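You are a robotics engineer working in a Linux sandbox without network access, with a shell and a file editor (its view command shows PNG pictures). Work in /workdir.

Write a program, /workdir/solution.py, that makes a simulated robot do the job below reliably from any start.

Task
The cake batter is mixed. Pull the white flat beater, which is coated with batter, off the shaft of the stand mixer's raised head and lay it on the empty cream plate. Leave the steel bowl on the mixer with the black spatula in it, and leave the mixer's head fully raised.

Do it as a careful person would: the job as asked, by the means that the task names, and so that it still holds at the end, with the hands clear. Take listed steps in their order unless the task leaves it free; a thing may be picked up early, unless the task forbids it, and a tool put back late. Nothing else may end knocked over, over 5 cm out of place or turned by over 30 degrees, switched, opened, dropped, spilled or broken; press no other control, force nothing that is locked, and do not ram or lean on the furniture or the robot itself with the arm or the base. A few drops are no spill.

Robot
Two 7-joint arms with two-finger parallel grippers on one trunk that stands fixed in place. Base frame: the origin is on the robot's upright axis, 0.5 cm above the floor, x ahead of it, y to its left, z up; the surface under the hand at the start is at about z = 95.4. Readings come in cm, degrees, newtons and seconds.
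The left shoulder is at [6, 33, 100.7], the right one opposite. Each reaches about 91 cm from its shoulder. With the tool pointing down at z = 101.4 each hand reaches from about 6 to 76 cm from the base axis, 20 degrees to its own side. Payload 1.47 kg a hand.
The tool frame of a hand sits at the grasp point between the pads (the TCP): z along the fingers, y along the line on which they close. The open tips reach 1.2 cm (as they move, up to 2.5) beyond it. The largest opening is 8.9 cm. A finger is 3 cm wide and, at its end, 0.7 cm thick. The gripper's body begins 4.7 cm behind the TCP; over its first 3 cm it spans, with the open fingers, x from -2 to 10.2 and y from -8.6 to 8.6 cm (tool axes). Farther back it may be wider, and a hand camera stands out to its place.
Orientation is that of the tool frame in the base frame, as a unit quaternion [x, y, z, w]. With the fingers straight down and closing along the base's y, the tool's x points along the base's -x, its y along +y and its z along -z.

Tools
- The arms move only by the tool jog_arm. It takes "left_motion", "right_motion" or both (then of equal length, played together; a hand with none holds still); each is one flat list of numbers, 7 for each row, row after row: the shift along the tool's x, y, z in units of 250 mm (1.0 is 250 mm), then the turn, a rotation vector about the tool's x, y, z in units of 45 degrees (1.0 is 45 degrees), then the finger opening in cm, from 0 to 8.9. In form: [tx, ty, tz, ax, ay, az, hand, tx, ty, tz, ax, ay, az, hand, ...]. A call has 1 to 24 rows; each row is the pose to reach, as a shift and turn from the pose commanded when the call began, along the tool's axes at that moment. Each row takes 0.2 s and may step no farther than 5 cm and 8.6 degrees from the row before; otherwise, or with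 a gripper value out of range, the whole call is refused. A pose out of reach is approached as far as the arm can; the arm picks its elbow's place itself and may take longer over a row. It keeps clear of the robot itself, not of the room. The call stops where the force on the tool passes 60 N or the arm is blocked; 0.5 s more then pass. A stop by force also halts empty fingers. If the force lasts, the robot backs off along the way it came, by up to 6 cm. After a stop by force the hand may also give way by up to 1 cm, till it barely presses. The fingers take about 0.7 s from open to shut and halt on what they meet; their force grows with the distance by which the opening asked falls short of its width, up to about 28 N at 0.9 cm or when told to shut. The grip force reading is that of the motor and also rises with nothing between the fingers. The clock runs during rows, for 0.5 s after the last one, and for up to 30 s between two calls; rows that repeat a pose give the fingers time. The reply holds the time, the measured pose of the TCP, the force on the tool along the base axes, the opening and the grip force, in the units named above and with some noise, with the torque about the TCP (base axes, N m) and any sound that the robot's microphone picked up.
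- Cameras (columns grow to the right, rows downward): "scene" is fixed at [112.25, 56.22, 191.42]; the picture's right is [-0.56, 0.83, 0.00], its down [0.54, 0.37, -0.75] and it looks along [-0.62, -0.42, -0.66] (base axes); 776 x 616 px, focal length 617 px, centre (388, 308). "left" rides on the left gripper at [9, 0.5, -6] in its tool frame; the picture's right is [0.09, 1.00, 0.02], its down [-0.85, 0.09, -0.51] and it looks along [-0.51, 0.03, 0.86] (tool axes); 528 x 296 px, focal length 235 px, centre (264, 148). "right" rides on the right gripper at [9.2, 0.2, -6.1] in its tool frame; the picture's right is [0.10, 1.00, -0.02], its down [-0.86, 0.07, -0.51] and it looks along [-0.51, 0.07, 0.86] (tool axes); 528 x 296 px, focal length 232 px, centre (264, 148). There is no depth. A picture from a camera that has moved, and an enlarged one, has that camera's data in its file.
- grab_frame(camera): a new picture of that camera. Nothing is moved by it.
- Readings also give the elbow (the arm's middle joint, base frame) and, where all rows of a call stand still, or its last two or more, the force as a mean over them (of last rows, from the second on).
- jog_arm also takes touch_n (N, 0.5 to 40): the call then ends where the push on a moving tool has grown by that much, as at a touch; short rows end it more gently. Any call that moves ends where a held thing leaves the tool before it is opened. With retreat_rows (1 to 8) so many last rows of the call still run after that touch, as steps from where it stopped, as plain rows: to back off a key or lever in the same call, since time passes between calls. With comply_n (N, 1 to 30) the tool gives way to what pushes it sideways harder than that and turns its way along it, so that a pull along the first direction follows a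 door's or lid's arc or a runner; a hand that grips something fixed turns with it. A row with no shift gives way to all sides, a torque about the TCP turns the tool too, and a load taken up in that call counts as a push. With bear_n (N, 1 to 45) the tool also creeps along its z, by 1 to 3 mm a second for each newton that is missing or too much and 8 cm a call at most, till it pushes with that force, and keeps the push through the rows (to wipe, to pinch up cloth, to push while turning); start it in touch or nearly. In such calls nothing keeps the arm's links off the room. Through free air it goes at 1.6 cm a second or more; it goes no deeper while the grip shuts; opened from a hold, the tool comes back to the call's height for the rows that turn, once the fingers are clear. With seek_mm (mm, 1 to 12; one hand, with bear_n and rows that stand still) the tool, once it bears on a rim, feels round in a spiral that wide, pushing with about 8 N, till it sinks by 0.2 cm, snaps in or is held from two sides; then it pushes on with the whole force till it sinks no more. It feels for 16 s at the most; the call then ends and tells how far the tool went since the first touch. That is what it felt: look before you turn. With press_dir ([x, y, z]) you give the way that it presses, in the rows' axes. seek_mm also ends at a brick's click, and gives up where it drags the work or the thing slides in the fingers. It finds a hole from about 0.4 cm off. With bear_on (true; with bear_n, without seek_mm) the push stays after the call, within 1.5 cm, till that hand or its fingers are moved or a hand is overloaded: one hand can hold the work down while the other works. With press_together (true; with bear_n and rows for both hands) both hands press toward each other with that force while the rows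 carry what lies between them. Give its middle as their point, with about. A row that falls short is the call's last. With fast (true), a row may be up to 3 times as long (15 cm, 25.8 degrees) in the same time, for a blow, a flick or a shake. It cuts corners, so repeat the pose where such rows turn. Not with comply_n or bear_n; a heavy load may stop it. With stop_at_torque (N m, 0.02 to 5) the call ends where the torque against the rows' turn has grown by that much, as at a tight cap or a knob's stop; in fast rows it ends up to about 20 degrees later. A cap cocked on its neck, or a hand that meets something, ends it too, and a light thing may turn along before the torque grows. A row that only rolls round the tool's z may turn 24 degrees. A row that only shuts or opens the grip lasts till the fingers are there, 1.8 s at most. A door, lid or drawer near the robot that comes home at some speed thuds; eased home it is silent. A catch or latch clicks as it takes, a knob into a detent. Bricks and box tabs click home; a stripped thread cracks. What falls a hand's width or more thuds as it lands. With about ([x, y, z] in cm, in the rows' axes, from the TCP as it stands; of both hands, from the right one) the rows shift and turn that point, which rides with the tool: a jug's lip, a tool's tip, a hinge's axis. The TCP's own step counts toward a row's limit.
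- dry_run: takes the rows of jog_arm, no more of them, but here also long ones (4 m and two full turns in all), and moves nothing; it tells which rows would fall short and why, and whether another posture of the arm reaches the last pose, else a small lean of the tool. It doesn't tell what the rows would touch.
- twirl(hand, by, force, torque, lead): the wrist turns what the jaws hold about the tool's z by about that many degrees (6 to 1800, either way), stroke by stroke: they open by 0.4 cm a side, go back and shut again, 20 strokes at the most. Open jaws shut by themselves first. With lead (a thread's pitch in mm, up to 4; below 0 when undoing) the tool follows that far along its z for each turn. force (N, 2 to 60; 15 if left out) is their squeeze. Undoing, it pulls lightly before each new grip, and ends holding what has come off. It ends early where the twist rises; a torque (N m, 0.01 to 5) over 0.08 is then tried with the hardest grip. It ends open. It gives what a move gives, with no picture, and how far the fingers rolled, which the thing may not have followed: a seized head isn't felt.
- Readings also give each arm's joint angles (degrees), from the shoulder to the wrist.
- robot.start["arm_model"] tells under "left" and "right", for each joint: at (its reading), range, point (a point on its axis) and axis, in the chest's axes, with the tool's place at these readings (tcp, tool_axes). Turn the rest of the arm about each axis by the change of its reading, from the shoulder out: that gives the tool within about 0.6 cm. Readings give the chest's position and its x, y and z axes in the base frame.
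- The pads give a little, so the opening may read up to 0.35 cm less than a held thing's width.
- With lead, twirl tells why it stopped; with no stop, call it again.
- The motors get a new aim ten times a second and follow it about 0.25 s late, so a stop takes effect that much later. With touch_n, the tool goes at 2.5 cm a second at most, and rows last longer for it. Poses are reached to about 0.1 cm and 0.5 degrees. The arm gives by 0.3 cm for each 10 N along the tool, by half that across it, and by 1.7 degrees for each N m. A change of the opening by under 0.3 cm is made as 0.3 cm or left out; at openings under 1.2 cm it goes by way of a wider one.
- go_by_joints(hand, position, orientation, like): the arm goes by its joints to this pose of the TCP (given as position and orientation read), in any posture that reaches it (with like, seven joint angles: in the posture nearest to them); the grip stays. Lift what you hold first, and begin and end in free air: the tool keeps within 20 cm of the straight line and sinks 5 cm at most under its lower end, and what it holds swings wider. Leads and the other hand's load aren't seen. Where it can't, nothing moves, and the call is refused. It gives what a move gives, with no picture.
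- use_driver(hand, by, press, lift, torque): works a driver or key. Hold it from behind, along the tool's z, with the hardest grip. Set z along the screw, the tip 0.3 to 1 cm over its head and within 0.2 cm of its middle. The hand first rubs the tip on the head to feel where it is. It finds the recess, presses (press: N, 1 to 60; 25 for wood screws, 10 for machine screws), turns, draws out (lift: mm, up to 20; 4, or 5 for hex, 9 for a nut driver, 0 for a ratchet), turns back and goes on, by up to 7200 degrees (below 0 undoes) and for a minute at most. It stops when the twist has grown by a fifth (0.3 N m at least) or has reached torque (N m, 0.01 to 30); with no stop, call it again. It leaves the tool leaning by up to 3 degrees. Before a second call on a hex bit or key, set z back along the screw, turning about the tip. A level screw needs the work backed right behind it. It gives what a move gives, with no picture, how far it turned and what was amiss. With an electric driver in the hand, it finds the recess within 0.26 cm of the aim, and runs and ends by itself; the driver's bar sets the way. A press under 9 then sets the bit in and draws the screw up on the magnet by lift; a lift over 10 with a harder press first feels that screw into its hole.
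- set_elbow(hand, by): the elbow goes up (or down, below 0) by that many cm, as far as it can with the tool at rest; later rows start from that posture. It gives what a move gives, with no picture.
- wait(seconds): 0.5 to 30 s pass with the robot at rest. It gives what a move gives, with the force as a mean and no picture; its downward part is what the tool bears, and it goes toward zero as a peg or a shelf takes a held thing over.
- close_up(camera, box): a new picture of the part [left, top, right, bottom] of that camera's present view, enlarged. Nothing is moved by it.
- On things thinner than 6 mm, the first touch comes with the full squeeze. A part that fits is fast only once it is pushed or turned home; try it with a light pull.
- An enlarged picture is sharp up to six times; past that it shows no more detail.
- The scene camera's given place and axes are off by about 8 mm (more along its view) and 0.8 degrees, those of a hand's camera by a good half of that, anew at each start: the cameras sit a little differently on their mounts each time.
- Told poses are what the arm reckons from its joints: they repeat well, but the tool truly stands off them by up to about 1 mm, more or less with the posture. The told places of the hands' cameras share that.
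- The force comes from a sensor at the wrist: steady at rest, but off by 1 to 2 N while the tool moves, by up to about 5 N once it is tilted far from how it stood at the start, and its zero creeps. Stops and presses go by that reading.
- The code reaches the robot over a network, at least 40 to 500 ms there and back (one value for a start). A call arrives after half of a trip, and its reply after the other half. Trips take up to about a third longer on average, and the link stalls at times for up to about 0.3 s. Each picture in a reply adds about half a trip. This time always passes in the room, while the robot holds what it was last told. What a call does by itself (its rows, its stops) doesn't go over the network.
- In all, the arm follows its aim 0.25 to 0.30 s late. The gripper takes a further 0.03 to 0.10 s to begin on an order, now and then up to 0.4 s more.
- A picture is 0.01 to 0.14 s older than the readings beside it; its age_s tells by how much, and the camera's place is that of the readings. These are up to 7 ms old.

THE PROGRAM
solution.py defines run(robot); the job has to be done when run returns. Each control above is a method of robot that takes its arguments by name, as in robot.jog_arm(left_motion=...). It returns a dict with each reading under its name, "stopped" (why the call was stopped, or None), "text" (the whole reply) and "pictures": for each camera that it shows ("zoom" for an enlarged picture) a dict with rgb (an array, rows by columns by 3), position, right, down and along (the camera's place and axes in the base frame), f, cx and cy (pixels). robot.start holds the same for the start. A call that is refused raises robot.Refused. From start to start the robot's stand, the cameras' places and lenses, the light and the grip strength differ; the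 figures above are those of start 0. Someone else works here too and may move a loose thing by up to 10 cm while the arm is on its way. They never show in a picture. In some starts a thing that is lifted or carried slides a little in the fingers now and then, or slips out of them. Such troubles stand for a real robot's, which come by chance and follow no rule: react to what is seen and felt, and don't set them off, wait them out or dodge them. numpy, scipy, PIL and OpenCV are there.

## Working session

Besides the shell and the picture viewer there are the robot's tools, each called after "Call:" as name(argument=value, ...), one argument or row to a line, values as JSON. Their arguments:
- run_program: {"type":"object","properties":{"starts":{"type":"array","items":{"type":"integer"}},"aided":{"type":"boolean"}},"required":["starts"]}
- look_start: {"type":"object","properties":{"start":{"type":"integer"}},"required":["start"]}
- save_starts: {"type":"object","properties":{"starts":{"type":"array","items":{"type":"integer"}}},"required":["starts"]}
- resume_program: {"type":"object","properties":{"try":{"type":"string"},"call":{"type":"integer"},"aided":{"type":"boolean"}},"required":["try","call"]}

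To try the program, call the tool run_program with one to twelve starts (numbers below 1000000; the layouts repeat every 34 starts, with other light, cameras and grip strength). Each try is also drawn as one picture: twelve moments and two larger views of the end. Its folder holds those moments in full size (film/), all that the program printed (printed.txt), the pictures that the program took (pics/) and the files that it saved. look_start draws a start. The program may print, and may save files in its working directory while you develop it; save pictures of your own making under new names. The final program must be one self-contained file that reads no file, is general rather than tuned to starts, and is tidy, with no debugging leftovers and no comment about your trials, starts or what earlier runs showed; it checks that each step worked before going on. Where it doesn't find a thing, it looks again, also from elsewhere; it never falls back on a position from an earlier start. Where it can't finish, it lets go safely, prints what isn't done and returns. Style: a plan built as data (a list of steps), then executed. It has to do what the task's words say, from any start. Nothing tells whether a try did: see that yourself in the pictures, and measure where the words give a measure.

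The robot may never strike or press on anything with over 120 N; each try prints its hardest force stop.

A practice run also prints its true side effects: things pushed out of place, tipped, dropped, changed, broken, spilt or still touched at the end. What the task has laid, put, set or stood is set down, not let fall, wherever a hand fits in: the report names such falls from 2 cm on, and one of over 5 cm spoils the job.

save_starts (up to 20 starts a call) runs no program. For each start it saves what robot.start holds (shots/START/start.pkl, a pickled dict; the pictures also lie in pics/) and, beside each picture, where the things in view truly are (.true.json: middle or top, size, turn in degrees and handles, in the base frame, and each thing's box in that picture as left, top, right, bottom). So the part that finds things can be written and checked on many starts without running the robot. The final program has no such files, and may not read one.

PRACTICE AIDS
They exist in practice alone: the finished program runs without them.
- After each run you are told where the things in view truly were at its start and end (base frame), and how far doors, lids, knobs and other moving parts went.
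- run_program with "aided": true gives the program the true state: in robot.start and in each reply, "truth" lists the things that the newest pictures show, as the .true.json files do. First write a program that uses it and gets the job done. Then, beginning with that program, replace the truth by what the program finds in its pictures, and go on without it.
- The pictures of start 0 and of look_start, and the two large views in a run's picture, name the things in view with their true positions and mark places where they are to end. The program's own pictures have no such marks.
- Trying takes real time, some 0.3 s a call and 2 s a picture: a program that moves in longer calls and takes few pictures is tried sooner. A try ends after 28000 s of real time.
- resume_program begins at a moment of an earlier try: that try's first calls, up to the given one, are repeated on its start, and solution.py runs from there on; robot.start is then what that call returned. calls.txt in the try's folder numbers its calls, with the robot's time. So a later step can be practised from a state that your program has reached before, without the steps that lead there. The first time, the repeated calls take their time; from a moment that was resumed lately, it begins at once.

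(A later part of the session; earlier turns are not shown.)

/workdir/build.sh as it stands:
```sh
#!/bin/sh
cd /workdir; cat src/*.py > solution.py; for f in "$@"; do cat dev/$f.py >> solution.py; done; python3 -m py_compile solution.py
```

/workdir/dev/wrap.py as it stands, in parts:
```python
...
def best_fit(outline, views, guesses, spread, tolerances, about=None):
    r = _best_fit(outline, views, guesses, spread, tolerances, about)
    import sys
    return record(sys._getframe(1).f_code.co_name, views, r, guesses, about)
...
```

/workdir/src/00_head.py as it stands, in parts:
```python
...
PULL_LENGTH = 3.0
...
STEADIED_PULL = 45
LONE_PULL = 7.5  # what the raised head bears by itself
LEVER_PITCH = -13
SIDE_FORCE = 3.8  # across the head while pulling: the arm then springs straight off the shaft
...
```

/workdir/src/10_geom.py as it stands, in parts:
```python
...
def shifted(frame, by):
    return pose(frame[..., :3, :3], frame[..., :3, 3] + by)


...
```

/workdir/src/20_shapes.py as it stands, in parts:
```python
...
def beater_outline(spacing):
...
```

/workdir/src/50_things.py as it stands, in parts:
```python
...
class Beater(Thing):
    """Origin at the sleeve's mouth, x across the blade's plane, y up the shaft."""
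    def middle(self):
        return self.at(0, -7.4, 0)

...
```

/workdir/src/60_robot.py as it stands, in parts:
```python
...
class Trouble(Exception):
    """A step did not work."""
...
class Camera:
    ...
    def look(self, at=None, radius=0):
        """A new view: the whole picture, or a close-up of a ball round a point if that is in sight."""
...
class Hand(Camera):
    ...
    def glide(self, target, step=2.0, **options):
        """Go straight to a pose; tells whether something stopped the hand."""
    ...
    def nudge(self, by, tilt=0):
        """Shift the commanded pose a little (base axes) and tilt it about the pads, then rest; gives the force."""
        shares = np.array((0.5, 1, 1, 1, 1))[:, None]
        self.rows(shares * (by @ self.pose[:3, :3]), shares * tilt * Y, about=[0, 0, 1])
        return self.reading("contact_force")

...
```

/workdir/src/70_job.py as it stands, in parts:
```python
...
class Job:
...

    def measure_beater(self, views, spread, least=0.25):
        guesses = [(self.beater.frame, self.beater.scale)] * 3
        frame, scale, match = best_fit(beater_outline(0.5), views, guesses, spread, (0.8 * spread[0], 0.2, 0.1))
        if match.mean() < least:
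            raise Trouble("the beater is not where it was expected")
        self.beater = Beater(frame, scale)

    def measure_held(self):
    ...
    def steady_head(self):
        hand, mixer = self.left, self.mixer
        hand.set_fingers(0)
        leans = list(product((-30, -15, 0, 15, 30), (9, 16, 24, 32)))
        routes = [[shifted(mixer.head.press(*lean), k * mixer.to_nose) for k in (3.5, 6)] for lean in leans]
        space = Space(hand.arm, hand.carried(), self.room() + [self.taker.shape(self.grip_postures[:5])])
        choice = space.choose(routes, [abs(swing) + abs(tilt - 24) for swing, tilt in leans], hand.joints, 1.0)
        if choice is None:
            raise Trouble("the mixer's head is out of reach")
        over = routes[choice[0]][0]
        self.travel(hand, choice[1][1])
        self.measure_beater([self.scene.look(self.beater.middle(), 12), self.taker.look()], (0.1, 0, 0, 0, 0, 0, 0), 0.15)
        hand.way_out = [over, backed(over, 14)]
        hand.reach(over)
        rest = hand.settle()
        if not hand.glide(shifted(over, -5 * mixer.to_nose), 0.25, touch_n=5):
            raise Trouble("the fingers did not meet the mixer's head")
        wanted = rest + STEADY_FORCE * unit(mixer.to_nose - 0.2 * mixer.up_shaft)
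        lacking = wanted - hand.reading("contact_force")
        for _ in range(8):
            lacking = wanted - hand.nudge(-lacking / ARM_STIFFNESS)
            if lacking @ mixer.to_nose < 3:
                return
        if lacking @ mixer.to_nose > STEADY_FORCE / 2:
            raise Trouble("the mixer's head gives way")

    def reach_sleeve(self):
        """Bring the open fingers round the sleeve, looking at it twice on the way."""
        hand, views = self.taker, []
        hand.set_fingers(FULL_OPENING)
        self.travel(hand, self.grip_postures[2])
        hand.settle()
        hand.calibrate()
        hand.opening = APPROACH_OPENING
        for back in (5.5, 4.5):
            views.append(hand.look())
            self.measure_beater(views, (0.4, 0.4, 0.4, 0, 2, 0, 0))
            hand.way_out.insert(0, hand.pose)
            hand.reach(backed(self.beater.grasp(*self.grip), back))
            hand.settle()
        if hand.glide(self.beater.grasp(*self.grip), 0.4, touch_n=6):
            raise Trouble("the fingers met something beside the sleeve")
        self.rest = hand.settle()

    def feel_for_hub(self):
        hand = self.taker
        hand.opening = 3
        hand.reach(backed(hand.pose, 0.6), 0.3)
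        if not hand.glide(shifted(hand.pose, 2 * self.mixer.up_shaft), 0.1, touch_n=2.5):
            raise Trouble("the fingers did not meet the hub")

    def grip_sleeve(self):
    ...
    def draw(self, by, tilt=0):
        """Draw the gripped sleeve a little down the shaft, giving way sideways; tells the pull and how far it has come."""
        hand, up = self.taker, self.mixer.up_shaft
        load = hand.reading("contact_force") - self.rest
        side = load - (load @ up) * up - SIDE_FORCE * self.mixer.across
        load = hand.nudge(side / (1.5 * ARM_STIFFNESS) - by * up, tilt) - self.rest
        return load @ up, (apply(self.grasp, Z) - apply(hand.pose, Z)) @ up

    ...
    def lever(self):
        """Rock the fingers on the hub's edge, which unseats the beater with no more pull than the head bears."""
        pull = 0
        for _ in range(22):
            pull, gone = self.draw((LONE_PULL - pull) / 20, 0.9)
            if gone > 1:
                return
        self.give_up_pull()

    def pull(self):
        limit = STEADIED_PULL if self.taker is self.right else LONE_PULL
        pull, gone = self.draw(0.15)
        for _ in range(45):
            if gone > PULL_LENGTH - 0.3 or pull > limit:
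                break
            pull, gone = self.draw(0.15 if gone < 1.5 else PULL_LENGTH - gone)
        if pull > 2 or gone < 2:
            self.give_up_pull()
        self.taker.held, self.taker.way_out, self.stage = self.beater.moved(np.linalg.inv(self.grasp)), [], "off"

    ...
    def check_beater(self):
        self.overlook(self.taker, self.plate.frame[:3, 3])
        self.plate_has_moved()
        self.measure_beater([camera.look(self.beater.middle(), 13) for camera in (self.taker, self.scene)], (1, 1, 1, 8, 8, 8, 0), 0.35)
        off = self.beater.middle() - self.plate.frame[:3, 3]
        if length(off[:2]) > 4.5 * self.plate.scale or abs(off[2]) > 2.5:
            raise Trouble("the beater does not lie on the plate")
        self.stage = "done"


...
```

```bash
cd /workdir && cat src/60_robot.py dev/wrap.py dev/env.py dev/res.py dev/sum.sh dev/lg.sh dev/last.py dev/y4.py
```

```text
# ---------------------------------------------------------------- the robot

class Trouble(Exception):
    """A step did not work."""


class Refusal(Trouble):
    """A move was not made, because the robot or the planner saw no way to make it."""


class Link:
    """Makes the robot's calls and keeps its latest readings."""

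    def __init__(self, robot):
        self.robot, self.readings = robot, dict(robot.start)

    def call(self, control, **arguments):
        try:
            reply = getattr(self.robot, control)(**arguments)
        except self.robot.Refused as refusal:
            raise Refusal(f"{control} was refused: {refusal}") from None
        self.readings.update(reply)
        return reply


class Camera:
    def __init__(self, link, name, slack):
        self.link, self.name, self.slack, self.fix = link, name, slack, np.eye(4)

    def view(self, picture):
        return View(picture, self.slack, self.fix)

    def picture(self):
        return self.link.call("grab_frame", camera=self.name)["pictures"][self.name]

    def look(self, at=None, radius=0):
        """A new view: the whole picture, or a close-up of a ball round a point if that is in sight."""
        whole = self.view(self.picture())
        if at is None:
            return whole
        size, middle = np.array(whole.rgb.shape[1::-1]), whole.project(at)
        half = np.abs(whole.project(at + radius * np.vstack([np.eye(3), -np.eye(3)])) - middle).max() * size / size[1]
        if np.any(middle < 0) or np.any(middle > size) or half[1] > 0.4 * size[1]:
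            return whole
        middle = np.clip(middle, half, size - half)
        reply = self.link.call("close_up", camera=self.name, box=[int(v) for v in (*(middle - half), *(middle + half))])
        return self.view(reply["pictures"]["zoom"])


class SceneCamera(Camera):
    def __init__(self, link):
        super().__init__(link, "scene", 1.5)

    def align(self, outline, frame, scale):
        """Correct the camera's told place by an outline whose place the hand cameras have found."""
        view = View(self.picture(), 0)
        seen, _, match = best_fit(outline, [view], [(frame, scale)] * 4, (1.5, 1.5, 1.5, 0, 0, 0.8, 0), (1.5, 0.6, 0.25),
                                  pose(view.frame[:3, :3], frame[:3, 3]))
        if match[0] > 0.45:
            self.fix, self.slack = frame @ np.linalg.inv(seen), 0.5


class Hand(Camera):
    """An arm with its gripper and camera. In a tight place it keeps the poses that lead out again."""

    def __init__(self, link, name):
        super().__init__(link, name, 0.6)
        self.arm, self.opening, self.held, self.way_out = Arm(link.readings, name), FULL_OPENING, None, []
        self.mount = View(link.robot.start["pictures"][name], 0, np.linalg.inv(self.pose))
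        self.finger_views = [self.mount]

    def reading(self, what):
        return np.array(self.link.readings[f"{self.name}_{what}"], float)

    @property
    def pose(self):
        return pose(Rotation.from_quat(self.reading("orientation")).as_matrix(), self.reading("position"))

    @property
    def joints(self):
        return self.reading("joint angles")

    def carried(self):
        return np.vstack([gripper_balls(self.reading("gripper_width"))] + ([self.held.balls()] if self.held else []))

    def shape(self, postures=None):
        """The arm as an obstacle, as it stands or in some postures."""
        centres, radii = self.arm.balls(self.joints[None] if postures is None else postures, self.carried())
        return cluster(centres.reshape(-1, 3), np.tile(radii, len(centres)))

    def view(self, picture):
        return View(picture, self.slack, self.pose @ self.fix @ np.linalg.inv(self.pose))

    def calibrate(self):
        """Find where the camera truly sits from where it sees the open fingers."""
        self.finger_views = self.finger_views[-3:] + [View(self.picture(), 0, np.linalg.inv(self.pose))]
        guesses = [(pose(place=k * self.mount.frame[:3, 2]), 1) for k in (-1.5, -0.7, 0, 0.7, 1.5)]
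        seen, _, match = best_fit(FINGERS_OUTLINE, self.finger_views, guesses, (0.3, 0.3, 0.3, 0, 0, 0, 0), (0.2, 0.1, 0.05))
        if match.max() > 0.6:
            self.fix, self.slack = np.linalg.inv(seen), 0.2

    def vantages(self, eyes, target):
        """Tool poses that put the camera at one of the eyes, facing the target, either way up."""
        poses = []
        for eye in eyes:
            along = unit(np.subtract(target, eye))
            right = unit(np.cross(along, Z))
            rolled = np.c_[right, np.cross(along, right), along] @ turn(Z, (-30, 0, 30, 150, 180, 210))
            poses += list(pose(rolled, eye) @ np.linalg.inv(self.mount.frame))
        return np.array(poses)

    def act(self, control, **arguments):
        reply = self.link.call(control, **arguments)
        if self.held and self.reading("gripper_width") < 0.3:
            self.held = None
            raise Trouble("the beater slipped out of the fingers")
        return reply

    def rows(self, shifts, turns=(0, 0, 0), **options):
        """One jog; shifts and turns are in the tool's axes."""
        shifts = np.array(shifts, float)
        table = np.c_[shifts / 25, np.broadcast_to(turns, shifts.shape) / 45, np.full(len(shifts), self.opening)]
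        return self.act("jog_arm", **{f"{self.name}_motion": table.ravel().tolist()}, **options)

    def glide(self, target, step=2.0, **options):
        """Go straight to a pose; tells whether something stopped the hand."""
        for _ in range(6):
            change = np.linalg.inv(self.pose) @ target
            twist = Rotation.from_matrix(change[:3, :3]).as_rotvec(degrees=True)
            count = int(max(length(change[:3, 3]) / step, length(twist) / min(7, 5 * step))) + 1
            shares = np.arange(1, min(count, 24) + 1)[:, None] / count
            if self.rows(shares * change[:3, 3], shares * twist, **options)["stopped"]:
                return True
            if count <= 24:
                break
        return False

    def reach(self, target, step=2.0, **options):
        if self.glide(target, step, **options) or length(self.pose[:3, 3] - target[:3, 3]) > 1:
            raise Trouble(f"the {self.name} hand did not get where it was sent")

    def nudge(self, by, tilt=0):
        """Shift the commanded pose a little (base axes) and tilt it about the pads, then rest; gives the force."""
        shares = np.array((0.5, 1, 1, 1, 1))[:, None]
        self.rows(shares * (by @ self.pose[:3, :3]), shares * tilt * Y, about=[0, 0, 1])
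        return self.reading("contact_force")

    def settle(self):
        """Rest a moment; gives the force on the tool."""
        self.act("wait", seconds=0.5)
        return self.reading("contact_force")

    def set_fingers(self, opening):
        if opening != self.opening:
            self.opening = opening
            self.rows(np.zeros((3, 3)))

    def withdraw(self):
        while self.way_out:
            self.glide(self.way_out.pop(0), 1.2)

    def travel(self, space, goal):
        """Go to a posture along a free way, in short hops so that the arm keeps to that way."""
        for margin in (3, 2.5, 2, 2, 1.5, 1):
            way = space.way(self.joints, goal, margin)
            if way and all(self.hop(hop) for leg in zip(way, way[1:]) for hop in space.hops(*leg, 18 if self.held else 40)):
                return
        raise Refusal(f"the {self.name} arm found no free way")

    def hop(self, joints):
        """Go to a nearby posture; tells whether the arm took that one, and not another with the same tool pose."""
        tool = self.arm.forward(joints[None])[0][0]
        try:
            stopped = self.act("go_by_joints", hand=self.name, position=tool[:3, 3].tolist(), like=joints.tolist(),
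                               orientation=Rotation.from_matrix(tool[:3, :3]).as_quat().tolist())["stopped"]
        except Refusal:
            stopped = self.glide(tool)
        if stopped:
            raise Trouble(f"the {self.name} arm met something")
        return np.abs(self.joints - joints).max() < 20




# ======== dev logging
import pickle, time
DEV = dict(T={}, fits=[], log=open('dev_log.txt', 'w'), step='')
def dlog(*a):
    print(*a, file=DEV['log'], flush=True)
np.set_printoptions(precision=2, suppress=True, linewidth=200)
_call = Link.call
def call(self, control, **a):
    try: r = _call(self, control, **a)
    except Trouble as e:
        dlog('   REFUSED', e, a.get('like')); raise
    DEV['n'] = DEV.get('n', 0) + 1
    for t in r.get('truth') or []: DEV['T'][t['name']] = t
    h = a.get('hand') or ('left' if 'left_motion' in a else 'right' if 'right_motion' in a else None)
    extra = [x[:60] for x in r['text'].split('\n') if not x.startswith(('left_', 'right_', 'chest', 't:', 'left joints', 'right joints')) and 'of its own' not in x]
    DEV.setdefault('calls', []).append((DEV['step'], control, a, {k: v for k, v in r.items() if k not in ('pictures',)}))
    now = {t['name']: t for t in r.get('truth') or []}
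    job = DEV.get('job')
    if job is not None and h == job.taker.name and 'flat beater' in now:
        P = job.taker.pose; c = apply(np.linalg.inv(P), now['flat beater']['centre'])
        if length(c) < 12: extra = ['IN', c.round(1), 'g', (-P[2, :3]).round(1)] + extra
    for nm, t in now.items():
        c0 = DEV.setdefault('c0', {}).setdefault((nm, tuple(t.get('size', ()))), t['centre'])
        if not any(w in nm for w in ('beater', 'biscuit', 'cookie')) and length(np.subtract(c0, t['centre'])) > 0.6:
            dlog('  TROUBLE? MOVED', nm, c0, t['centre'], 't', r['t']); DEV['c0'][nm, tuple(t.get('size', ()))] = t['centre']
    for nm in ('beater shaft', 'mixer head'):
        if nm in now and now[nm]['now'] != DEV.get(nm): DEV[nm] = now[nm]['now']; extra = [nm.split()[1].upper(), DEV[nm]] + extra
    if control == 'go_by_joints':
        d = np.abs(np.array(r[h + '_joint angles']) - a['like']).max()
        dlog('   .', DEV['n'], 'JUMP' if d > 15 else 'hop', h, '%.0f' % d, np.round(a['like']), r[h + '_position'], r[h + '_gripper_width'], *extra)
    elif control == 'jog_arm' and ('pull' in DEV['step'] or 'ease' in DEV['step']):
        R = job.mixer.head.frame[:3, :3]; DEV.setdefault('p0', np.array(r[h + '_position']))
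        dlog('   ', DEV['n'], 'PULL d', (r[h + '_position'] - DEV['p0']) @ R, 'F', ((r[h + '_contact_force'] - job.rest[:3]) @ R).round(1), 'M', r[h + '_moment'] @ R, 'w', r[h + '_gripper_width'], *extra)
    elif control == 'jog_arm':
        dlog('   ', DEV['n'], h[0], r[h + '_position'], 'F', r[h + '_contact_force'], 'M', r[h + '_moment'], 'w', r[h + '_gripper_width'], r[h + '_grip_force'], *extra)
    elif extra and control == 'wait': dlog('   wait', *extra)
    return r
Link.call = call
_best_fit = best_fit
def best_fit(outline, views, guesses, spread, tolerances, about=None):
    r = _best_fit(outline, views, guesses, spread, tolerances, about)
    import sys
    return record(sys._getframe(1).f_code.co_name, views, r, guesses, about)
def record(who, views, r, guesses, about):
    T = DEV['T']; err = ''
    if 'mixer' in who and 'flat beater' in T:
        m = Mixer(r[0], r[1]); b = T['flat beater']
        err = (m.head.frame[:3, :3].T @ (m.seated.middle() - b['centre']), 'hd %.1f' % (np.degrees(np.arctan2(r[0][1, 0], r[0][0, 0])) - b['yaw'] + 48), 's %.3f' % (r[1] / b['size'][2] * 15.03))
    elif 'plate' in who:
        err = (r[0][:3, 3],)
        if 'cream side plate' in T:
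            p = T['cream side plate']; err = (r[0][:3, 3] - [*p['centre'][:2], p['foot_top_z'][1]], 's %.3f' % (r[1] / p['size'][0] * 21))
    elif who == 'calibrate': err = (r[0][:3, 3],)
    elif who == 'align': err = ((r[0] - guesses[0][0])[:3, 3],)
    elif 'head' not in who:
        F = r[0]; err = (Beater(F, r[1]).middle(), 'n', F[:3, 0])
        if 'flat beater' in T:
            b = T['flat beater']
            err = (F[:3, :3].T @ (Beater(F, r[1]).middle() - b['centre']), 'tilt %.1f' % (np.degrees(np.arccos(-F[2, 1])) - b['tilt']), 'yaw %.1f' % ((np.degrees(np.arctan2(-F[1, 2], -F[0, 2])) - b['yaw'] + 180) % 360 - 180))
    dlog('  FIT', who, r[2], *err)
    DEV['fits'].append(dict(who=who, step=DEV['step'], views=[dict(rgb=v.rgb, slack=v.slack, f=v.f, centre=v.centre, frame=v.frame) for v in views], result=r, T=dict(T), guesses=guesses, about=about, taker=DEV['job'].taker.name, readings={k: v for k, v in DEV['job'].link.readings.items() if k not in ('pictures', 'truth')}))
    return r
def logged(name, step):
    def f(job, *a, **k):
        DEV['step'] = name; DEV['job'] = job; t = time.process_time(); dlog('STEP', name, 't', job.link.readings['t'])
        try: return step(job, *a, **k)
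        except Trouble as e:
            dlog('  TROUBLE', e); raise
        finally:
            dlog('  cpu %.1f' % (time.process_time() - t), job.grip if 'grip' in name else '')
    return f
PLANS = {k: [Step(s.name, logged(s.name, s.action)) for s in v] for k, v in PLANS.items()}
_mh = Job.measure_held
def mh(self):
    DEV['seen'] = []; before = self.taker.held
    _mh(self)
    h = self.taker.held; b = h.moved(self.taker.pose)
    record('measure_held', DEV['seen'], (b.frame, b.scale, np.array([v.match(beater_outline(0.7), b.frame[None], b.scale, 0.25)[0] for v in DEV['seen']])), [(before.frame, before.scale)], None)
    dlog('  FIT   pitch %.0f roll %.0f' % (-np.degrees(np.arctan2(-h.frame[2, 1], -h.frame[0, 1])), np.degrees(np.arcsin(-h.frame[1, 0]))), 'grip at', apply(np.linalg.inv(h.frame), GRIP_AHEAD * Z))
Job.measure_held = mh
PLANS = {k: [Step(s.name, logged(s.name, mh)) if 'is held' in s.name else s for s in v] for k, v in PLANS.items()}
_look = Camera.look
def look(self, *a, **k):
    v = _look(self, *a, **k); DEV.setdefault('seen', []).append(v); return v
Camera.look = look
_run = run
def run(robot):
    try: _run(robot)
    finally: pickle.dump(DEV['fits'], open('fits.pkl', 'wb')); pickle.dump(DEV.get('calls'), open('calls.pkl', 'wb'))
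import glob,sys
for f in sorted(glob.glob('/workdir/src/*.py')): exec(compile(open(f).read(),f,'exec'))
_keep=dict(globals())
exec(open('/workdir/dev/lib.py').read())
globals().update(_keep)
sys.path.insert(0,'/workdir/dev'); from tab import load,ALL; from mont import mont; from PIL import Image
np.set_printoptions(precision=2,suppress=True,linewidth=160)
def rect(c,o,ex,ey,xr,yr,px=30,grid=1):
    xs=np.arange(xr[0],xr[1],1/px); ys=np.arange(yr[1],yr[0],-1/px)
    P=o+xs[None,:,None]*ex+ys[:,None,None]*ey; uv=(proj(c,P)-0.5).astype(np.float32)
    im=cv2.remap(c['rgb'],uv[...,0],uv[...,1],cv2.INTER_LINEAR); g=im.copy()
    for x in range(int(xr[0]),int(xr[1])+1):
        if x%grid==0: cv2.line(g,(int((x-xr[0])*px),0),(int((x-xr[0])*px),9999),(255,0,0) if x%(5*grid)==0 else (0,0,255),1)
    for y in range(int(yr[0]),int(yr[1])+1):
        if y%grid==0: cv2.line(g,(0,int((yr[1]-y)*px)),(9999,int((yr[1]-y)*px)),(255,0,0) if y%(5*grid)==0 else (0,0,255),1)
    im=cv2.addWeighted(im,.7,g,.3,0)
    for x in range(int(xr[0]),int(xr[1])+1):
        if x%grid==0: cv2.putText(im,str(x),(int((x-xr[0])*px),im.shape[0]-4),0,0.35,(255,255,0))
    for y in range(int(yr[0]),int(yr[1])+1):
        if y%grid==0: cv2.putText(im,str(y),(0,int((yr[1]-y)*px)),0,0.35,(255,255,0))
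    return Image.fromarray(im)
def draw(v,out,F,s,im=None,col=(255,0,0),k=1):
    if im is None: im=cv2.resize(v.rgb,None,fx=k,fy=k,interpolation=cv2.INTER_CUBIC)
    P=apply(F,s*out[:,:3]); n=unit(np.cross(P-v.frame[:3,3],out[:,3:6]@F[:3,:3].T)); sd=np.sign(np.sum(n*(out[:,6:9]@F[:3,:3].T),1,keepdims=True))
    for q in v.project(P+sd*n*s*out[:,9:])*k: cv2.circle(im,tuple(int(x) for x in np.clip(q,-99,9999)),1,col,-1)
    return im
def mkview(d):
    v=View.__new__(View); v.__dict__.update(d); v.fields={}; return v
def fits(run,who=None):
    out=[]
    for d in sorted(glob.glob(f'/workdir/runs/{run}')):
        try: L=pickle.load(open(d+'/fits.pkl','rb'))
        except Exception: continue
        for f in L:
            if who is None or who in f['who']:
                f['run']=d.split('/')[-1]; f['views']=[mkview(v) for v in f['views']]; out.append(f)
    return out
def tool(r,h='right'): return pose(Rotation.from_quat(r[h+'_orientation']).as_matrix(),r[h+'_position'])
def drawballs(v,C,R,k=2,col=(255,0,0),im=None):
    if im is None: im=cv2.resize(v.rgb,None,fx=k,fy=k,interpolation=cv2.INTER_CUBIC)
    for c,r in zip(C,R):
        d=(c-v.frame[:3,3])@v.frame[:3,2]
        if d>3: cv2.circle(im,tuple(int(x) for x in v.project(c)*k),int(r*v.f/d*k),col,1)
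    return im
class Dummy:
    class Refused(Exception): pass
def truejob(s):
    r=Dummy(); r.start,T=load(s); j=Job(r)
    c,M,u,sc=truth_frame(T)
    j.mixer=Mixer(pose(M,c+7.5*sc*u),sc); j.beater=j.mixer.seated
    p=T['cream side plate']; j.plate=Plate(pose(place=[*p['centre'][:2],p['foot_top_z'][1]]),p['size'][0]/21)
    return j,T


import pickle, glob
np.set_printoptions(precision=2, suppress=True, linewidth=200)
def resumed(robot, run, start):
    now = robot.start
    class R:
        pass
    r = R(); r.start = pickle.load(open(f'/workdir/shots/{start}/start.pkl', 'rb'))
    job = Job(r); job.link.robot = robot; job.link.readings.update(now)
    F = pickle.load(open(f'/workdir/runs/{run}/fits.pkl', 'rb'))
    F = [f for f in F if f['readings']['t'] <= now['t']]
    last = lambda who: [f for f in F if f['who'] == who][-1]['result'][:2]
    job.mixer = Mixer(*last('find_mixer')); job.head = job.mixer.head; job.plate = Plate(*last('spot_plate'))
    job.beater = Beater(*last('measure_beater'))
    return job
#!/bin/sh
# usage: sum.sh 013
for d in /workdir/runs/$1*; do echo "== $d"; grep -E "FIT|TROUBLE|JUMP|heard|REFUSED|cpu .* \(|slid|leaves|left the" $d/dev_log.txt | grep -v "FIT calibrate" | uniq | cut -c1-${2:-170}; cat $d/printed.txt; done
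#!/bin/sh
sed -n "/STEP $2/,/STEP ${3:-zzz}/p" /workdir/runs/$1/dev_log.txt | grep -E "IN|SHAFT|HEAD|STEP|FIT|PULL|TROUBLE|JUMP|cpu.*\("| sed -E '/PULL/s/ IN .*\]//; /PULL/!s/ M \[[^]]*\]//; s/hop (right|left) ([0-9]+) \[[^]]*\]/hop \2/' | cut -c1-140
import sys,glob
from PIL import Image
d=sorted(glob.glob('/workdir/runs/'+sys.argv[1]+'*'))[-1]; n=int(sys.argv[2]); H=int(sys.argv[3]) if len(sys.argv)>3 else 380
fs=[f for f in sorted(glob.glob(d+'/pics/*.png')) if 'scene' not in f or len(sys.argv)>4][-n:]
ims=[Image.open(f).convert('RGB') for f in fs]; ims=[i.resize((i.width*H//i.height,H)) for i in ims]
rows=[[]]
for i in ims:
    if sum(j.width for j in rows[-1])+i.width>1900: rows.append([])
    rows[-1].append(i)
m=Image.new('RGB',(max(sum(j.width for j in r) for r in rows),H*len(rows)))
for y,r in enumerate(rows):
    x=0
    for i in r: m.paste(i,(x,y*H)); x+=i.width
m.save('/workdir/pics/w1.png'); print([f.split('/')[-1] for f in fs])
def run(robot):
    job = resumed(robot, '021_start2', 2); h = job.left; H = job.head.frame[:3, :3]; s = job.mixer.scale
    O = job.beater.at(0, -1.5, 0) + 1.5 * s * H[:, 1]
    T = {}; c0 = np.array([76.1, 27.4, 126.0]); h.opening = 2.59
    corner = np.array([-1.5, -(3.6 / 2 + 0.7), 2.3]); axes = H @ tool_axes(turn(Z, 12) @ X, turn(X, -12) @ Z)
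    corner[1] *= np.sign(axes[:, 1] @ H[:, 1])
    def show(tag=''):
        L = job.link.readings; T.update({t['name']: t for t in L['truth']}); b = T['flat beater']
        print(tag, (apply(h.pose, corner) - O) @ H, '%.2f' % h.opening, L['left_gripper_width'], L['left_grip_force'], ((L['left_contact_force'] - F0) @ H).round(1), T.get('mixer head', {}).get('now'), '%.0f' % (T['mixer gear hub']['now'] * 2.4), ((b['centre'] - c0) @ H).round(1), b['yaw'], [x for x in L['text'].split('\n') if 'heard' in x])
    def tip(x, u, w): return pose(axes, O + H @ (x, u, w) - axes @ corner)
    goal = tip(0.9, -3.2, 1.25)
    h.reach(backed(goal, 5), 1); F0 = h.settle(); show('pre')
    print(h.glide(goal, .3, touch_n=4)); show('in')
    h.look(); job.scene.look(O, 7)
    for g in np.arange(2.95, 5.6, 0.33):
        h.set_fingers(g); show()
        if 'pop' in job.link.readings['text'] or (T['flat beater']['centre'] - c0) @ H[:, 1] < -0.5: break
        h.nudge((h.reading('contact_force') - F0) @ H[:, 1] / 15 * H[:, 1])
        if 'pop' in job.link.readings['text']: break
    h.look(); job.scene.look(O, 7)
    h.set_fingers(2.6); show(); h.settle(); h.look(); show()
```

```bash
cd /workdir && dev/lg.sh 033_start2 "reach for" | head -70; dev/lg.sh 033_start70 "feel for" "see how" | head -60; dev/lg.sh 033_start36 "reach for" | tail -20; cat dev/y5.py
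```

```text
STEP reach for the beater's sleeve t 26.2
   . 31 hop 3 [48.89, 19.64, 136.43] 8.9 HEAD 57.0 SHAFT 0.0
   . 34 hop 2 [66.56, 25.46, 125.66] 8.9 IN [-5.2  6.9  4.4] g [0.8 0.3 0.5]
   . 35 hop 1 [66.41, 23.61, 124.48] 8.9 IN [-6.9  7.5  2.4] g [0.8 0.4 0.3]
  FIT calibrate [0.8  0.85 0.84] [-0.04  0.31  0.54]
  FIT measure_beater [0.57] [-0.41  0.1   0.19] tilt -0.0 yaw 0.9
    44 l [69.33, 33.32, 129.88] F [-1.4, -1.4, -0.5] w 4.22 0.0 IN [5.7 0.1 8. ] g [0.5 0.8 0.1]
  FIT measure_beater [0.57 0.56] [-0.38  0.08  0.16] tilt -0.0 yaw -0.1
    47 l [70.4, 33.37, 129.77] F [-0.7, -0.8, -0.6] w 4.22 0.0 IN [5.9 0.  6.9] g [0.5 0.8 0.1]
    49 l [74.93, 32.57, 129.26] F [-1.0, -0.9, -0.5] w 4.22 0.0 IN [ 5.8 -0.1  2.3] g [0.5 0.8 0.1]
STEP feel for the hub t 57.4
    51 l [74.36, 32.68, 129.36] F [-1.2, -1.2, -0.6] w 3.04 0.1 IN [ 5.8 -0.   2.9] g [0.5 0.8 0.1]
    52 l [74.27, 33.86, 130.2] F [-0.8, -2.1, -1.5] w 3.04 0.0 IN [7.2 0.  3.2] g [0.5 0.8 0.1] stopped in row 19 (left hand): the force on 
STEP grip the sleeve t 62.9
    53 l [74.27, 33.88, 130.17] F [-2.2, -1.6, -0.5] w 2.08 20.0 SHAFT 0.1 IN [ 7.2 -0.   3.2] g [0.5 0.8 0.1]
  cpu 0.0 (24, -13)
STEP ease the beater out of its seat t 64.3
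    54 PULL d [0. 0. 0.] F [-4.7 -2.9 -2.5] M [ 0.1  -0.23  0.83] w 2.08 SHAFT -0.1
    55 PULL d [-0.01  0.   -0.01] F [ 8.7  4.1 -1.9] M [ 0.04 -0.47  0.65] w 2.08 SHAFT 0.1
    56 PULL d [-0.03 -0.01 -0.02] F [-0.2  4.7 -1.4] M [ 0.23 -0.32  1.02] w 2.08
    57 PULL d [-0.04 -0.04 -0.05] F [4.5 7.7 1.7] M [0.58 0.42 0.83] w 2.08 HEAD 56.9 SHAFT -0.0
    58 PULL d [-0.05 -0.07 -0.05] F [2.  6.4 0.7] M [0.59 0.28 1.08] w 2.08 SHAFT -0.2
    59 PULL d [-0.05 -0.14 -0.03] F [5.9 8.3 1.6] M [ 0.23 -0.05  0.68] w 1.98 HEAD 56.7 SHAFT 0.6
    60 PULL d [-0.05 -0.18 -0.04] F [5.  9.  1.4] M [ 0.11 -0.01  0.58] w 1.98 HEAD 56.6 SHAFT 1.5
    61 PULL d [-0.06 -0.19 -0.03] F [ 3.1  6.2 -0.3] M [ 0.23 -0.13  0.86] w 1.98 SHAFT 2.2
    62 PULL d [-0.06 -0.2  -0.02] F [3.  6.2 0.1] M [ 0.3  -0.07  0.91] w 1.98 SHAFT 2.9
    63 PULL d [-0.06 -0.24 -0.07] F [4.4 7.2 1.2] M [0.25 0.01 0.6 ] w 1.98 SHAFT 3.9
    64 PULL d [-0.05 -0.26 -0.07] F [ 3.9  8.1 -0.2] M [ 0.06 -0.01  0.7 ] w 1.98 SHAFT 4.6
    65 PULL d [-0.05 -0.27 -0.07] F [1.9 6.4 0. ] M [ 0.21 -0.14  0.83] w 1.98 SHAFT 5.1
    66 PULL d [-0.04 -0.27 -0.07] F [ 0.2  5.8 -0.2] M [ 0.27 -0.13  1.19] w 1.98 SHAFT 5.4
    67 PULL d [-0.03 -0.28 -0.06] F [ 3.7  5.5 -0.6] M [ 0.14 -0.28  1.31] w 1.98 SHAFT 5.8
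    68 PULL d [-0.11 -0.47 -0.04] F [6.4 7.6 1.8] M [ 0.1  -0.05  0.56] w 1.98 SHAFT 12.0
    69 PULL d [-0.1  -0.47 -0.03] F [5.7 8.2 1. ] M [ 0.11 -0.05  0.58] w 1.98 SHAFT 12.3
    70 PULL d [-0.09 -0.46 -0.04] F [2.7 7.4 1. ] M [ 0.13 -0.03  0.57] w 1.98 SHAFT 12.7
    71 PULL d [-0.31 -1.17  0.01] F [-0.3  0.3  0.3] M [0.16 0.01 0.23] w 1.98 HEAD 57.0 SHAFT 14.3 heard: pop
STEP pull the beater off t 94.3
    72 PULL d [-0.38 -1.38 -0.01] F [-0.1  0.2  0.2] M [0.17 0.02 0.2 ] w 1.98
    73 PULL d [-0.41 -2.71  0.  ] F [-0.2  0.4  0.2] M [0.17 0.01 0.18] w 1.98
STEP lift the beater clear t 97.7
    74 l [74.0, 31.28, 129.24] F [-1.3, -1.1, 0.0] w 1.98 19.5 SHAFT 8.0 IN [6.9 0.  3.5] g [0.5 0.8 0.2] stopped in row 4 (left hand): the 
  TROUBLE the left hand did not get where it was sent
STEP feel for the hub t 46.7
    46 l [74.06, 32.77, 129.29] F [1.3, 1.3, -0.4] w 2.96 0.0 IN [ 5.8 -0.1  3.1] g [0.5 0.8 0.1]
    47 l [73.94, 33.93, 130.13] F [0.5, 0.5, -1.2] w 2.96 0.0 IN [ 7.2 -0.1  3.5] g [0.5 0.8 0.1] stopped in row 18 (left hand): the force o
STEP grip the sleeve t 52.0
    48 l [73.94, 33.92, 130.18] F [1.1, 0.7, 1.4] w 2.08 27.3 SHAFT -0.1 IN [ 7.2 -0.   3.5] g [0.5 0.8 0.1]
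  cpu 0.0 (24, -13)
STEP ease the beater out of its seat t 53.6
    49 PULL d [0. 0. 0.] F [0.9 4.1 1.8] M [ 0.02 -0.37  0.12] w 2.08 SHAFT 0.3
    50 PULL d [-0.01  0.   -0.  ] F [3.  4.6 2.6] M [ 0.07 -0.14  0.26] w 2.08 SHAFT 0.4
    51 PULL d [-0.03 -0.16  0.01] F [3.9 5.1 2.2] M [ 0.04 -0.18 -0.05] w 2.0 HEAD 56.8 SHAFT 0.7
    52 PULL d [-0.03 -0.15  0.01] F [3.6 6.2 2.2] M [ 0.08 -0.2   0.03] w 2.0 SHAFT 1.1
    53 PULL d [-0.03 -0.15  0.01] F [1.7 5.2 0.4] M [ 0.14 -0.15  0.31] w 2.0 SHAFT 1.5
    54 PULL d [-0.04 -0.15  0.02] F [4.4 6.6 1.7] M [ 0.14 -0.15  0.34] w 2.0 SHAFT 1.9
    55 PULL d [-0.04 -0.18  0.02] F [4.6 6.4 1.5] M [ 0.18 -0.24  0.46] w 2.0 SHAFT 2.6
    56 PULL d [-0.03 -0.2   0.01] F [2.8 7.2 1.1] M [ 0.17 -0.12  0.26] w 2.0 SHAFT 2.7
    57 PULL d [-0.02 -0.21  0.02] F [4.5 6.5 0.8] M [ 0.12 -0.17  0.22] w 2.0 SHAFT 3.0
    58 PULL d [-0.03 -0.23  0.01] F [2.1 5.8 0.2] M [ 0.17 -0.23  0.4 ] w 2.0 SHAFT 3.2
    59 PULL d [-0.04 -0.25  0.02] F [3.9 6.6 0.1] M [ 0.15 -0.22  0.34] w 1.96 SHAFT 3.3
    60 PULL d [-0.04 -0.26  0.02] F [4.  7.1 0.3] M [ 0.2  -0.13  0.26] w 1.96
    61 PULL d [-0.04 -0.28  0.01] F [ 4.2  7.2 -0.4] M [ 0.14 -0.22  0.28] w 1.96
    62 PULL d [-0.04 -0.29  0.01] F [ 4.   7.3 -0.5] M [ 0.15 -0.22  0.25] w 1.96
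    63 PULL d [-0.05 -0.28  0.  ] F [ 1.7  6.5 -0.7] M [ 0.08 -0.22  0.25] w 1.96 SHAFT 3.4
    64 PULL d [-0.05 -0.31 -0.  ] F [4.2 7.7 0.9] M [ 0.11 -0.16  0.15] w 1.96 SHAFT 3.5
    65 PULL d [-0.05 -0.33  0.01] F [3.9 7.9 0.7] M [ 0.08 -0.13  0.03] w 1.96 SHAFT 3.8
    66 PULL d [-0.03 -0.33  0.01] F [2.1 6.9 0.7] M [ 0.1  -0.13  0.09] w 1.96 HEAD 56.7 SHAFT 3.9
    67 PULL d [-0.04 -0.33  0.01] F [5.9 7.1 1.2] M [ 0.09 -0.15  0.18] w 1.96 SHAFT 4.3
    68 PULL d [-0.05 -0.68  0.04] F [ 0.1  4.2 -1.2] M [ 0.06 -0.11 -0.15] w 1.96 SHAFT 7.4
    69 PULL d [-0.19 -1.34  0.31] F [-0.   0.1  0.5] M [ 0.08 -0.09 -0.22] w 1.96 HEAD 57.0 heard: pop
STEP pull the beater off t 87.3
    70 PULL d [-0.3  -1.46  0.37] F [0.  0.2 0.3] M [ 0.06 -0.14 -0.22] w 1.96
    71 PULL d [-0.42 -2.71  0.38] F [-0.1  0.   0.2] M [ 0.05 -0.12 -0.21] w 1.96
STEP lift the beater clear t 90.5
    72 l [73.77, 29.52, 135.1] F [1.3, 1.0, -2.3] w 1.96 26.6 IN [ 6.5 -0.   4.6] g [0.5 0.8 0.3]
STEP see how the beater is held t 93.7
STEP reach for the beater's sleeve t 30.4
   . 31 hop 1 [41.96, 18.86, 134.94] 8.89 HEAD 57.0
  FIT calibrate [0.79 0.8  0.89] [-0.01 -0.15 -0.02]
  FIT measure_beater [0.63] [-1.05  0.14  0.77] tilt -0.0 yaw -0.5
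    47 l [68.53, 32.38, 130.75] F [-0.1, -0.2, 0.1] w 4.21 0.0 IN [5.5 0.  8.6] g [0.5 0.8 0.2]
  FIT measure_beater [0.62 0.55] [-0.83  0.07  0.54] tilt -0.0 yaw 0.5
    50 l [69.71, 32.3, 130.43] F [0.3, -0.7, -0.4] w 4.21 0.0 IN [ 5.4 -0.1  7.4] g [0.5 0.8 0.2]
    52 l [74.1, 32.18, 129.43] F [0.2, -0.2, -0.1] w 4.21 0.0 IN [ 5.5 -0.   2.9] g [0.5 0.8 0.2]
STEP feel for the hub t 75.7
    54 l [73.56, 32.19, 129.54] F [0.2, -0.3, 0.0] w 3.0 0.1 IN [ 5.5 -0.1  3.5] g [0.5 0.8 0.2]
    55 l [73.38, 33.77, 130.6] F [-0.7, -1.4, -0.4] w 3.0 0.2 IN [ 7.3 -0.   4. ] g [0.5 0.8 0.2]
  TROUBLE the fingers did not meet the hub
    56 l [68.55, 32.54, 130.71] F [0.2, -0.4, 0.0] w 3.0 0.1 IN [ 5.7 -0.1  8.6] g [0.5 0.8 0.2]
import numpy as np
from scipy.spatial.transform import Rotation
np.set_printoptions(precision=2, suppress=True)
def run(robot):
    o=robot.grab_frame(camera='scene'); s=robot.start
    T={t['name']:t for t in o['truth']}
    u=-np.array(T['mixer gear hub']['axis']); u*=np.sign(u[2])/np.linalg.norm(u)
    X=np.cross(u,[0,0,1]); X/=np.linalg.norm(X); H=np.c_[X,u,np.cross(X,u)]
    L=dict(s); A=0.6; c0=np.array([76.1,27.4,126.0])
    def Rm(): return Rotation.from_quat(L['left_orientation']).as_matrix()
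    def P(): return L['left_position']+A*Rm()[:,2]
    def go(d,rx=0,g=0,**k):
        o=robot.jog_arm(left_motion=[float(x) for f in (.5,1,1,1,1) for x in (*(f*np.array(d)@Rm()/25),*(f*rx/45*X@Rm()),g)],about=[0,0,A],**k); L.update(o)
    go([0,0,0],0,3); L.update(robot.jog_arm(left_motion=[float(x) for f in (.5,1,1,1) for x in (0,0,f*0.4/25,*(f*(6*u@Rm()+[0,6,0])/45),3)],about=[0,0,A])); go([0,0,0],0,2.4); print(Rm()[:,2]@H); q=P()
    L.update(robot.jog_arm(left_motion=[float(x) for f in np.arange(1,16)*.1 for x in (*(-f*u@Rm()/25),0,0,0,2.4)],touch_n=3)); print((P()-q)@H,L['stopped']); go([0,0,0],0,2.4); F0=np.array(L['left_contact_force']); M0=np.array(L['left_moment']);  go([0,0,0]); p0=P(); R0=Rm()
    def FM(): return (L['left_contact_force']-F0)@H,(L['left_moment']-M0)@H
    def show(tag=''):
        T.update({t['name']:t for t in L['truth']}); F,M=FM()
        print(tag,'%.1f'%(Rotation.from_matrix(Rm()@R0.T).as_rotvec(degrees=True)@X),(P()-p0)@H,F.round(1),M,'net %.0f'%(15.4*F[1]+2.85*F[2]-100*M[0]),L['left_gripper_width'],T['mixer head']['now'],'%.0f'%(T['mixer gear hub']['now']*2.4),((np.array(T['flat beater']['centre'])-c0)@H).round(1),'POP'*('pop' in L['text']))
    for k in range(22):
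        F,M=FM(); d=(P()-p0)@H
        if d[1]<-1 or 'pop' in L['text']: break
        want=np.clip(0.7*F[1],3,12); r=np.clip((1.2-M[0])*3,0,2.5)
        go(H@[(F[0]-3)/40,-0.2*(k>2),(F[2]+want)/18],-r); show()
    go(-1.5*u); show()
```

View /workdir/start0/pics/000_scene.png

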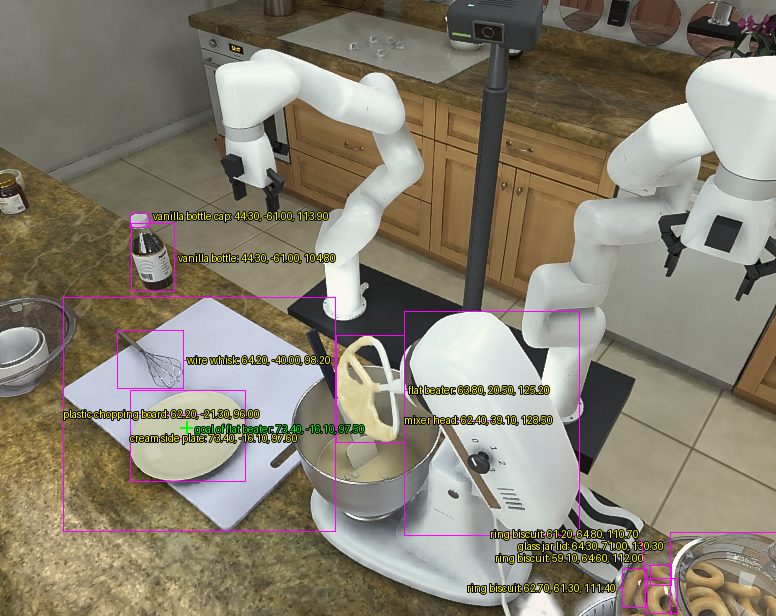

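```bash
cd /workdir && python3 - <<'E'
import re
p='src/70_job.py'; s=open(p).read()
s=s.replace('''    def measure_beater(self, views, spread, least=0.25):
        guesses = [(self.beater.frame, self.beater.scale)] * 3
        frame, scale, match = best_fit(beater_outline(0.5), views, guesses, spread, (0.8 * spread[0], 0.2, 0.1))
        if match.mean() < least:
            raise Trouble("the beater is not where it was expected")
        self.beater = Beater(frame, scale)
''','''    def measure_beater(self, views, spread, least=0.25):
        guesses = [(self.beater.frame, self.beater.scale)] * 3
        frame, scale, match = best_fit(beater_outline(0.5), views, guesses, spread, (0.8 * spread[0], 0.2, 0.1))
        if match.mean() < least:
            raise Trouble("the beater is not where it was expected")
        return Beater(frame, scale)
''')
s=s.replace('''        self.measure_beater([self.scene.look(self.beater.middle(), 12), self.taker.look()], (0.1, 0, 0, 0, 0, 0, 0), 0.15)
''','''        self.measure_beater([self.scene.look(self.beater.middle(), 12)], (0.3, 0, 0, 0, 0, 0, 0), 0.2)
''')
s=s.replace('''            self.measure_beater(views, (0.4, 0.4, 0.4, 0, 2, 0, 0))
''','''            self.beater = self.measure_beater(views, (0.4, 0.4, 0.4, 0, 2, 0, 0))
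''')
s=s.replace('''        self.measure_beater([camera.look(self.beater.middle(), 13) for camera in (self.taker, self.scene)], (1, 1, 1, 8, 8, 8, 0), 0.35)
''','''        views = [camera.look(self.beater.middle(), 13) for camera in (self.taker, self.scene)]
        self.beater = self.measure_beater(views, (1, 1, 1, 8, 8, 8, 0), 0.35)
''')
s=s.replace('''        if not hand.glide(shifted(hand.pose, 2 * self.mixer.up_shaft), 0.1, touch_n=2.5):
            raise Trouble("the fingers did not meet the hub")
''','''        if not hand.glide(shifted(hand.pose, 2.8 * self.mixer.up_shaft), 0.12, touch_n=2.5):
            raise Trouble("the fingers did not meet the hub")
        hand.nudge(-0.15 * self.mixer.up_shaft)
''')
s=s.replace("for _ in range(22):\n            pull, gone = self.draw((LONE","for _ in range(32):\n            pull, gone = self.draw((LONE")
s=s.replace('''        limit = STEADIED_PULL if self.taker is self.right else LONE_PULL
        pull, gone = self.draw(0.15)
        for _ in range(45):
            if gone > PULL_LENGTH - 0.3 or pull > limit:
                break
            pull, gone = self.draw(0.15 if gone < 1.5 else PULL_LENGTH - gone)
''','''        limit, way = (STEADIED_PULL, PULL_LENGTH) if self.taker is self.right else (LONE_PULL, PULL_LENGTH + 1.5)
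        pull, gone = self.draw(0.15)
        for _ in range(45):
            if gone > way - 0.3 or pull > limit:
                break
            pull, gone = self.draw(0.15 if gone < 1.5 else way - gone)
''')
open(p,'w').write(s)
p='src/00_head.py'; s=open(p).read()
s=s.replace("LEVER_PITCH = -13","LEVER_PITCH = -15")
open(p,'w').write(s)
E
./build.sh once wrap; grep -n "PULL\|STEP" runs/032*/dev_log.txt 2>/dev/null | head -5; ls runs | tail -12; cat runs/032*/printed.txt | head -40
```

```text
027_start2
028_start2
029_start2
030_start15
031_start2
032_start2
033_start2
033_start36
033_start41
033_start43
033_start45
033_start70
[0.05 1.29 0.01] stopped in row 13 (left hand): the force on the tool changed by as much as was asked; the commanded pose now lies on the row's line, as far along as the tool got
[-0.9 -0.8 -0.4]
 -13.9 [0. 0. 0.] [-0.6  0.5 -0.3] M -0.00 2.05 57.0 0 [ 0.1  0.  -0.4] 
 -14.4 [-0.   -0.01 -0.  ] [ 0.6  3.3 -1.9] M -0.04 2.05 57.0 0 [ 0.   0.1 -0.3] 
 -14.8 [ 0. -0. -0.] [ 1.9  5.4 -2.9] M -0.08 2.05 57.0 0 [ 0.   0.1 -0.3] 
 -16.0 [ 0.   -0.02  0.  ] [ 2.5  6.  -1.7] M -0.16 1.98 57.0 0 [-0.1  0.  -0.1] 
 -16.8 [ 0.01 -0.02  0.  ] [ 3.2  6.8 -2.6] M -0.16 1.98 57.0 0 [-0.1  0.  -0.1] 
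 -17.5 [ 0.01 -0.03  0.01] [ 1.4  7.1 -3. ] M -0.25 1.98 57.0 0 [-0.2  0.  -0.1] 
 -17.7 [ 0.   -0.03  0.01] [ 2.   6.3 -3.4] M -0.57 1.98 56.9 1 [-0.2  0.  -0.1] 
 -18.4 [-0.   -0.07  0.01] [ 2.   5.9 -3.2] M -0.79 1.98 57.0 2 [-0.3 -0.  -0.1] 
 -18.8 [-0.01 -0.09  0.01] [ 3.1  6.  -2.7] M -0.87 1.98 57.0 2 [-0.4 -0.  -0.1] 
 -20.0 [-0.01 -0.16  0.01] [ 2.5  5.9 -3.1] M -0.78 1.98 57.0 3 [-0.5 -0.1 -0. ] 
 -20.7 [-0.01 -0.2   0.01] [ 0.7  6.2 -4. ] M -0.83 1.98 57.0 3 [-0.6 -0.2  0. ] 
 -21.8 [-0.02 -0.28  0.  ] [ 0.6  6.8 -2.8] M -0.69 1.98 57.0 4 [-0.7 -0.3  0.1] 
 -22.1 [-0.02 -0.29 -0.01] [ 2.5  6.1 -2.8] M -1.08 1.95 57.0 4 [-0.8 -0.3  0.1] 
 -23.1 [-0.04 -0.35  0.01] [-0.   6.1 -3. ] M -1.17 1.98 57.0 5 [-0.9 -0.4  0.1] 
 -23.3 [-0.04 -0.36  0.01] [ 3.   6.3 -3.2] M -1.48 1.98 57.0 6 [-0.9 -0.4  0.1] 
 -23.8 [-0.06 -0.37  0.04] [ 2.5  5.5 -3.4] M -1.84 1.98 57.0 6 [-0.9 -0.3  0.2] 
 -24.0 [-0.08 -0.39  0.04] [ 1.4  6.6 -3.3] M -1.85 1.98 57.0 6 [-1.  -0.4  0.3] 
 -29.2 [-0.06 -1.55  0.18] [-0.3  0.1  0.1] M -0.06 1.98 57.0 7 [-1.5 -1.5  0.6] POP
 -29.2 [-0.09 -3.07  0.2 ] [-0.3  0.2  0.1] M -0.03 1.98 57.0 7 [-1.6 -3.   0.6] 
```

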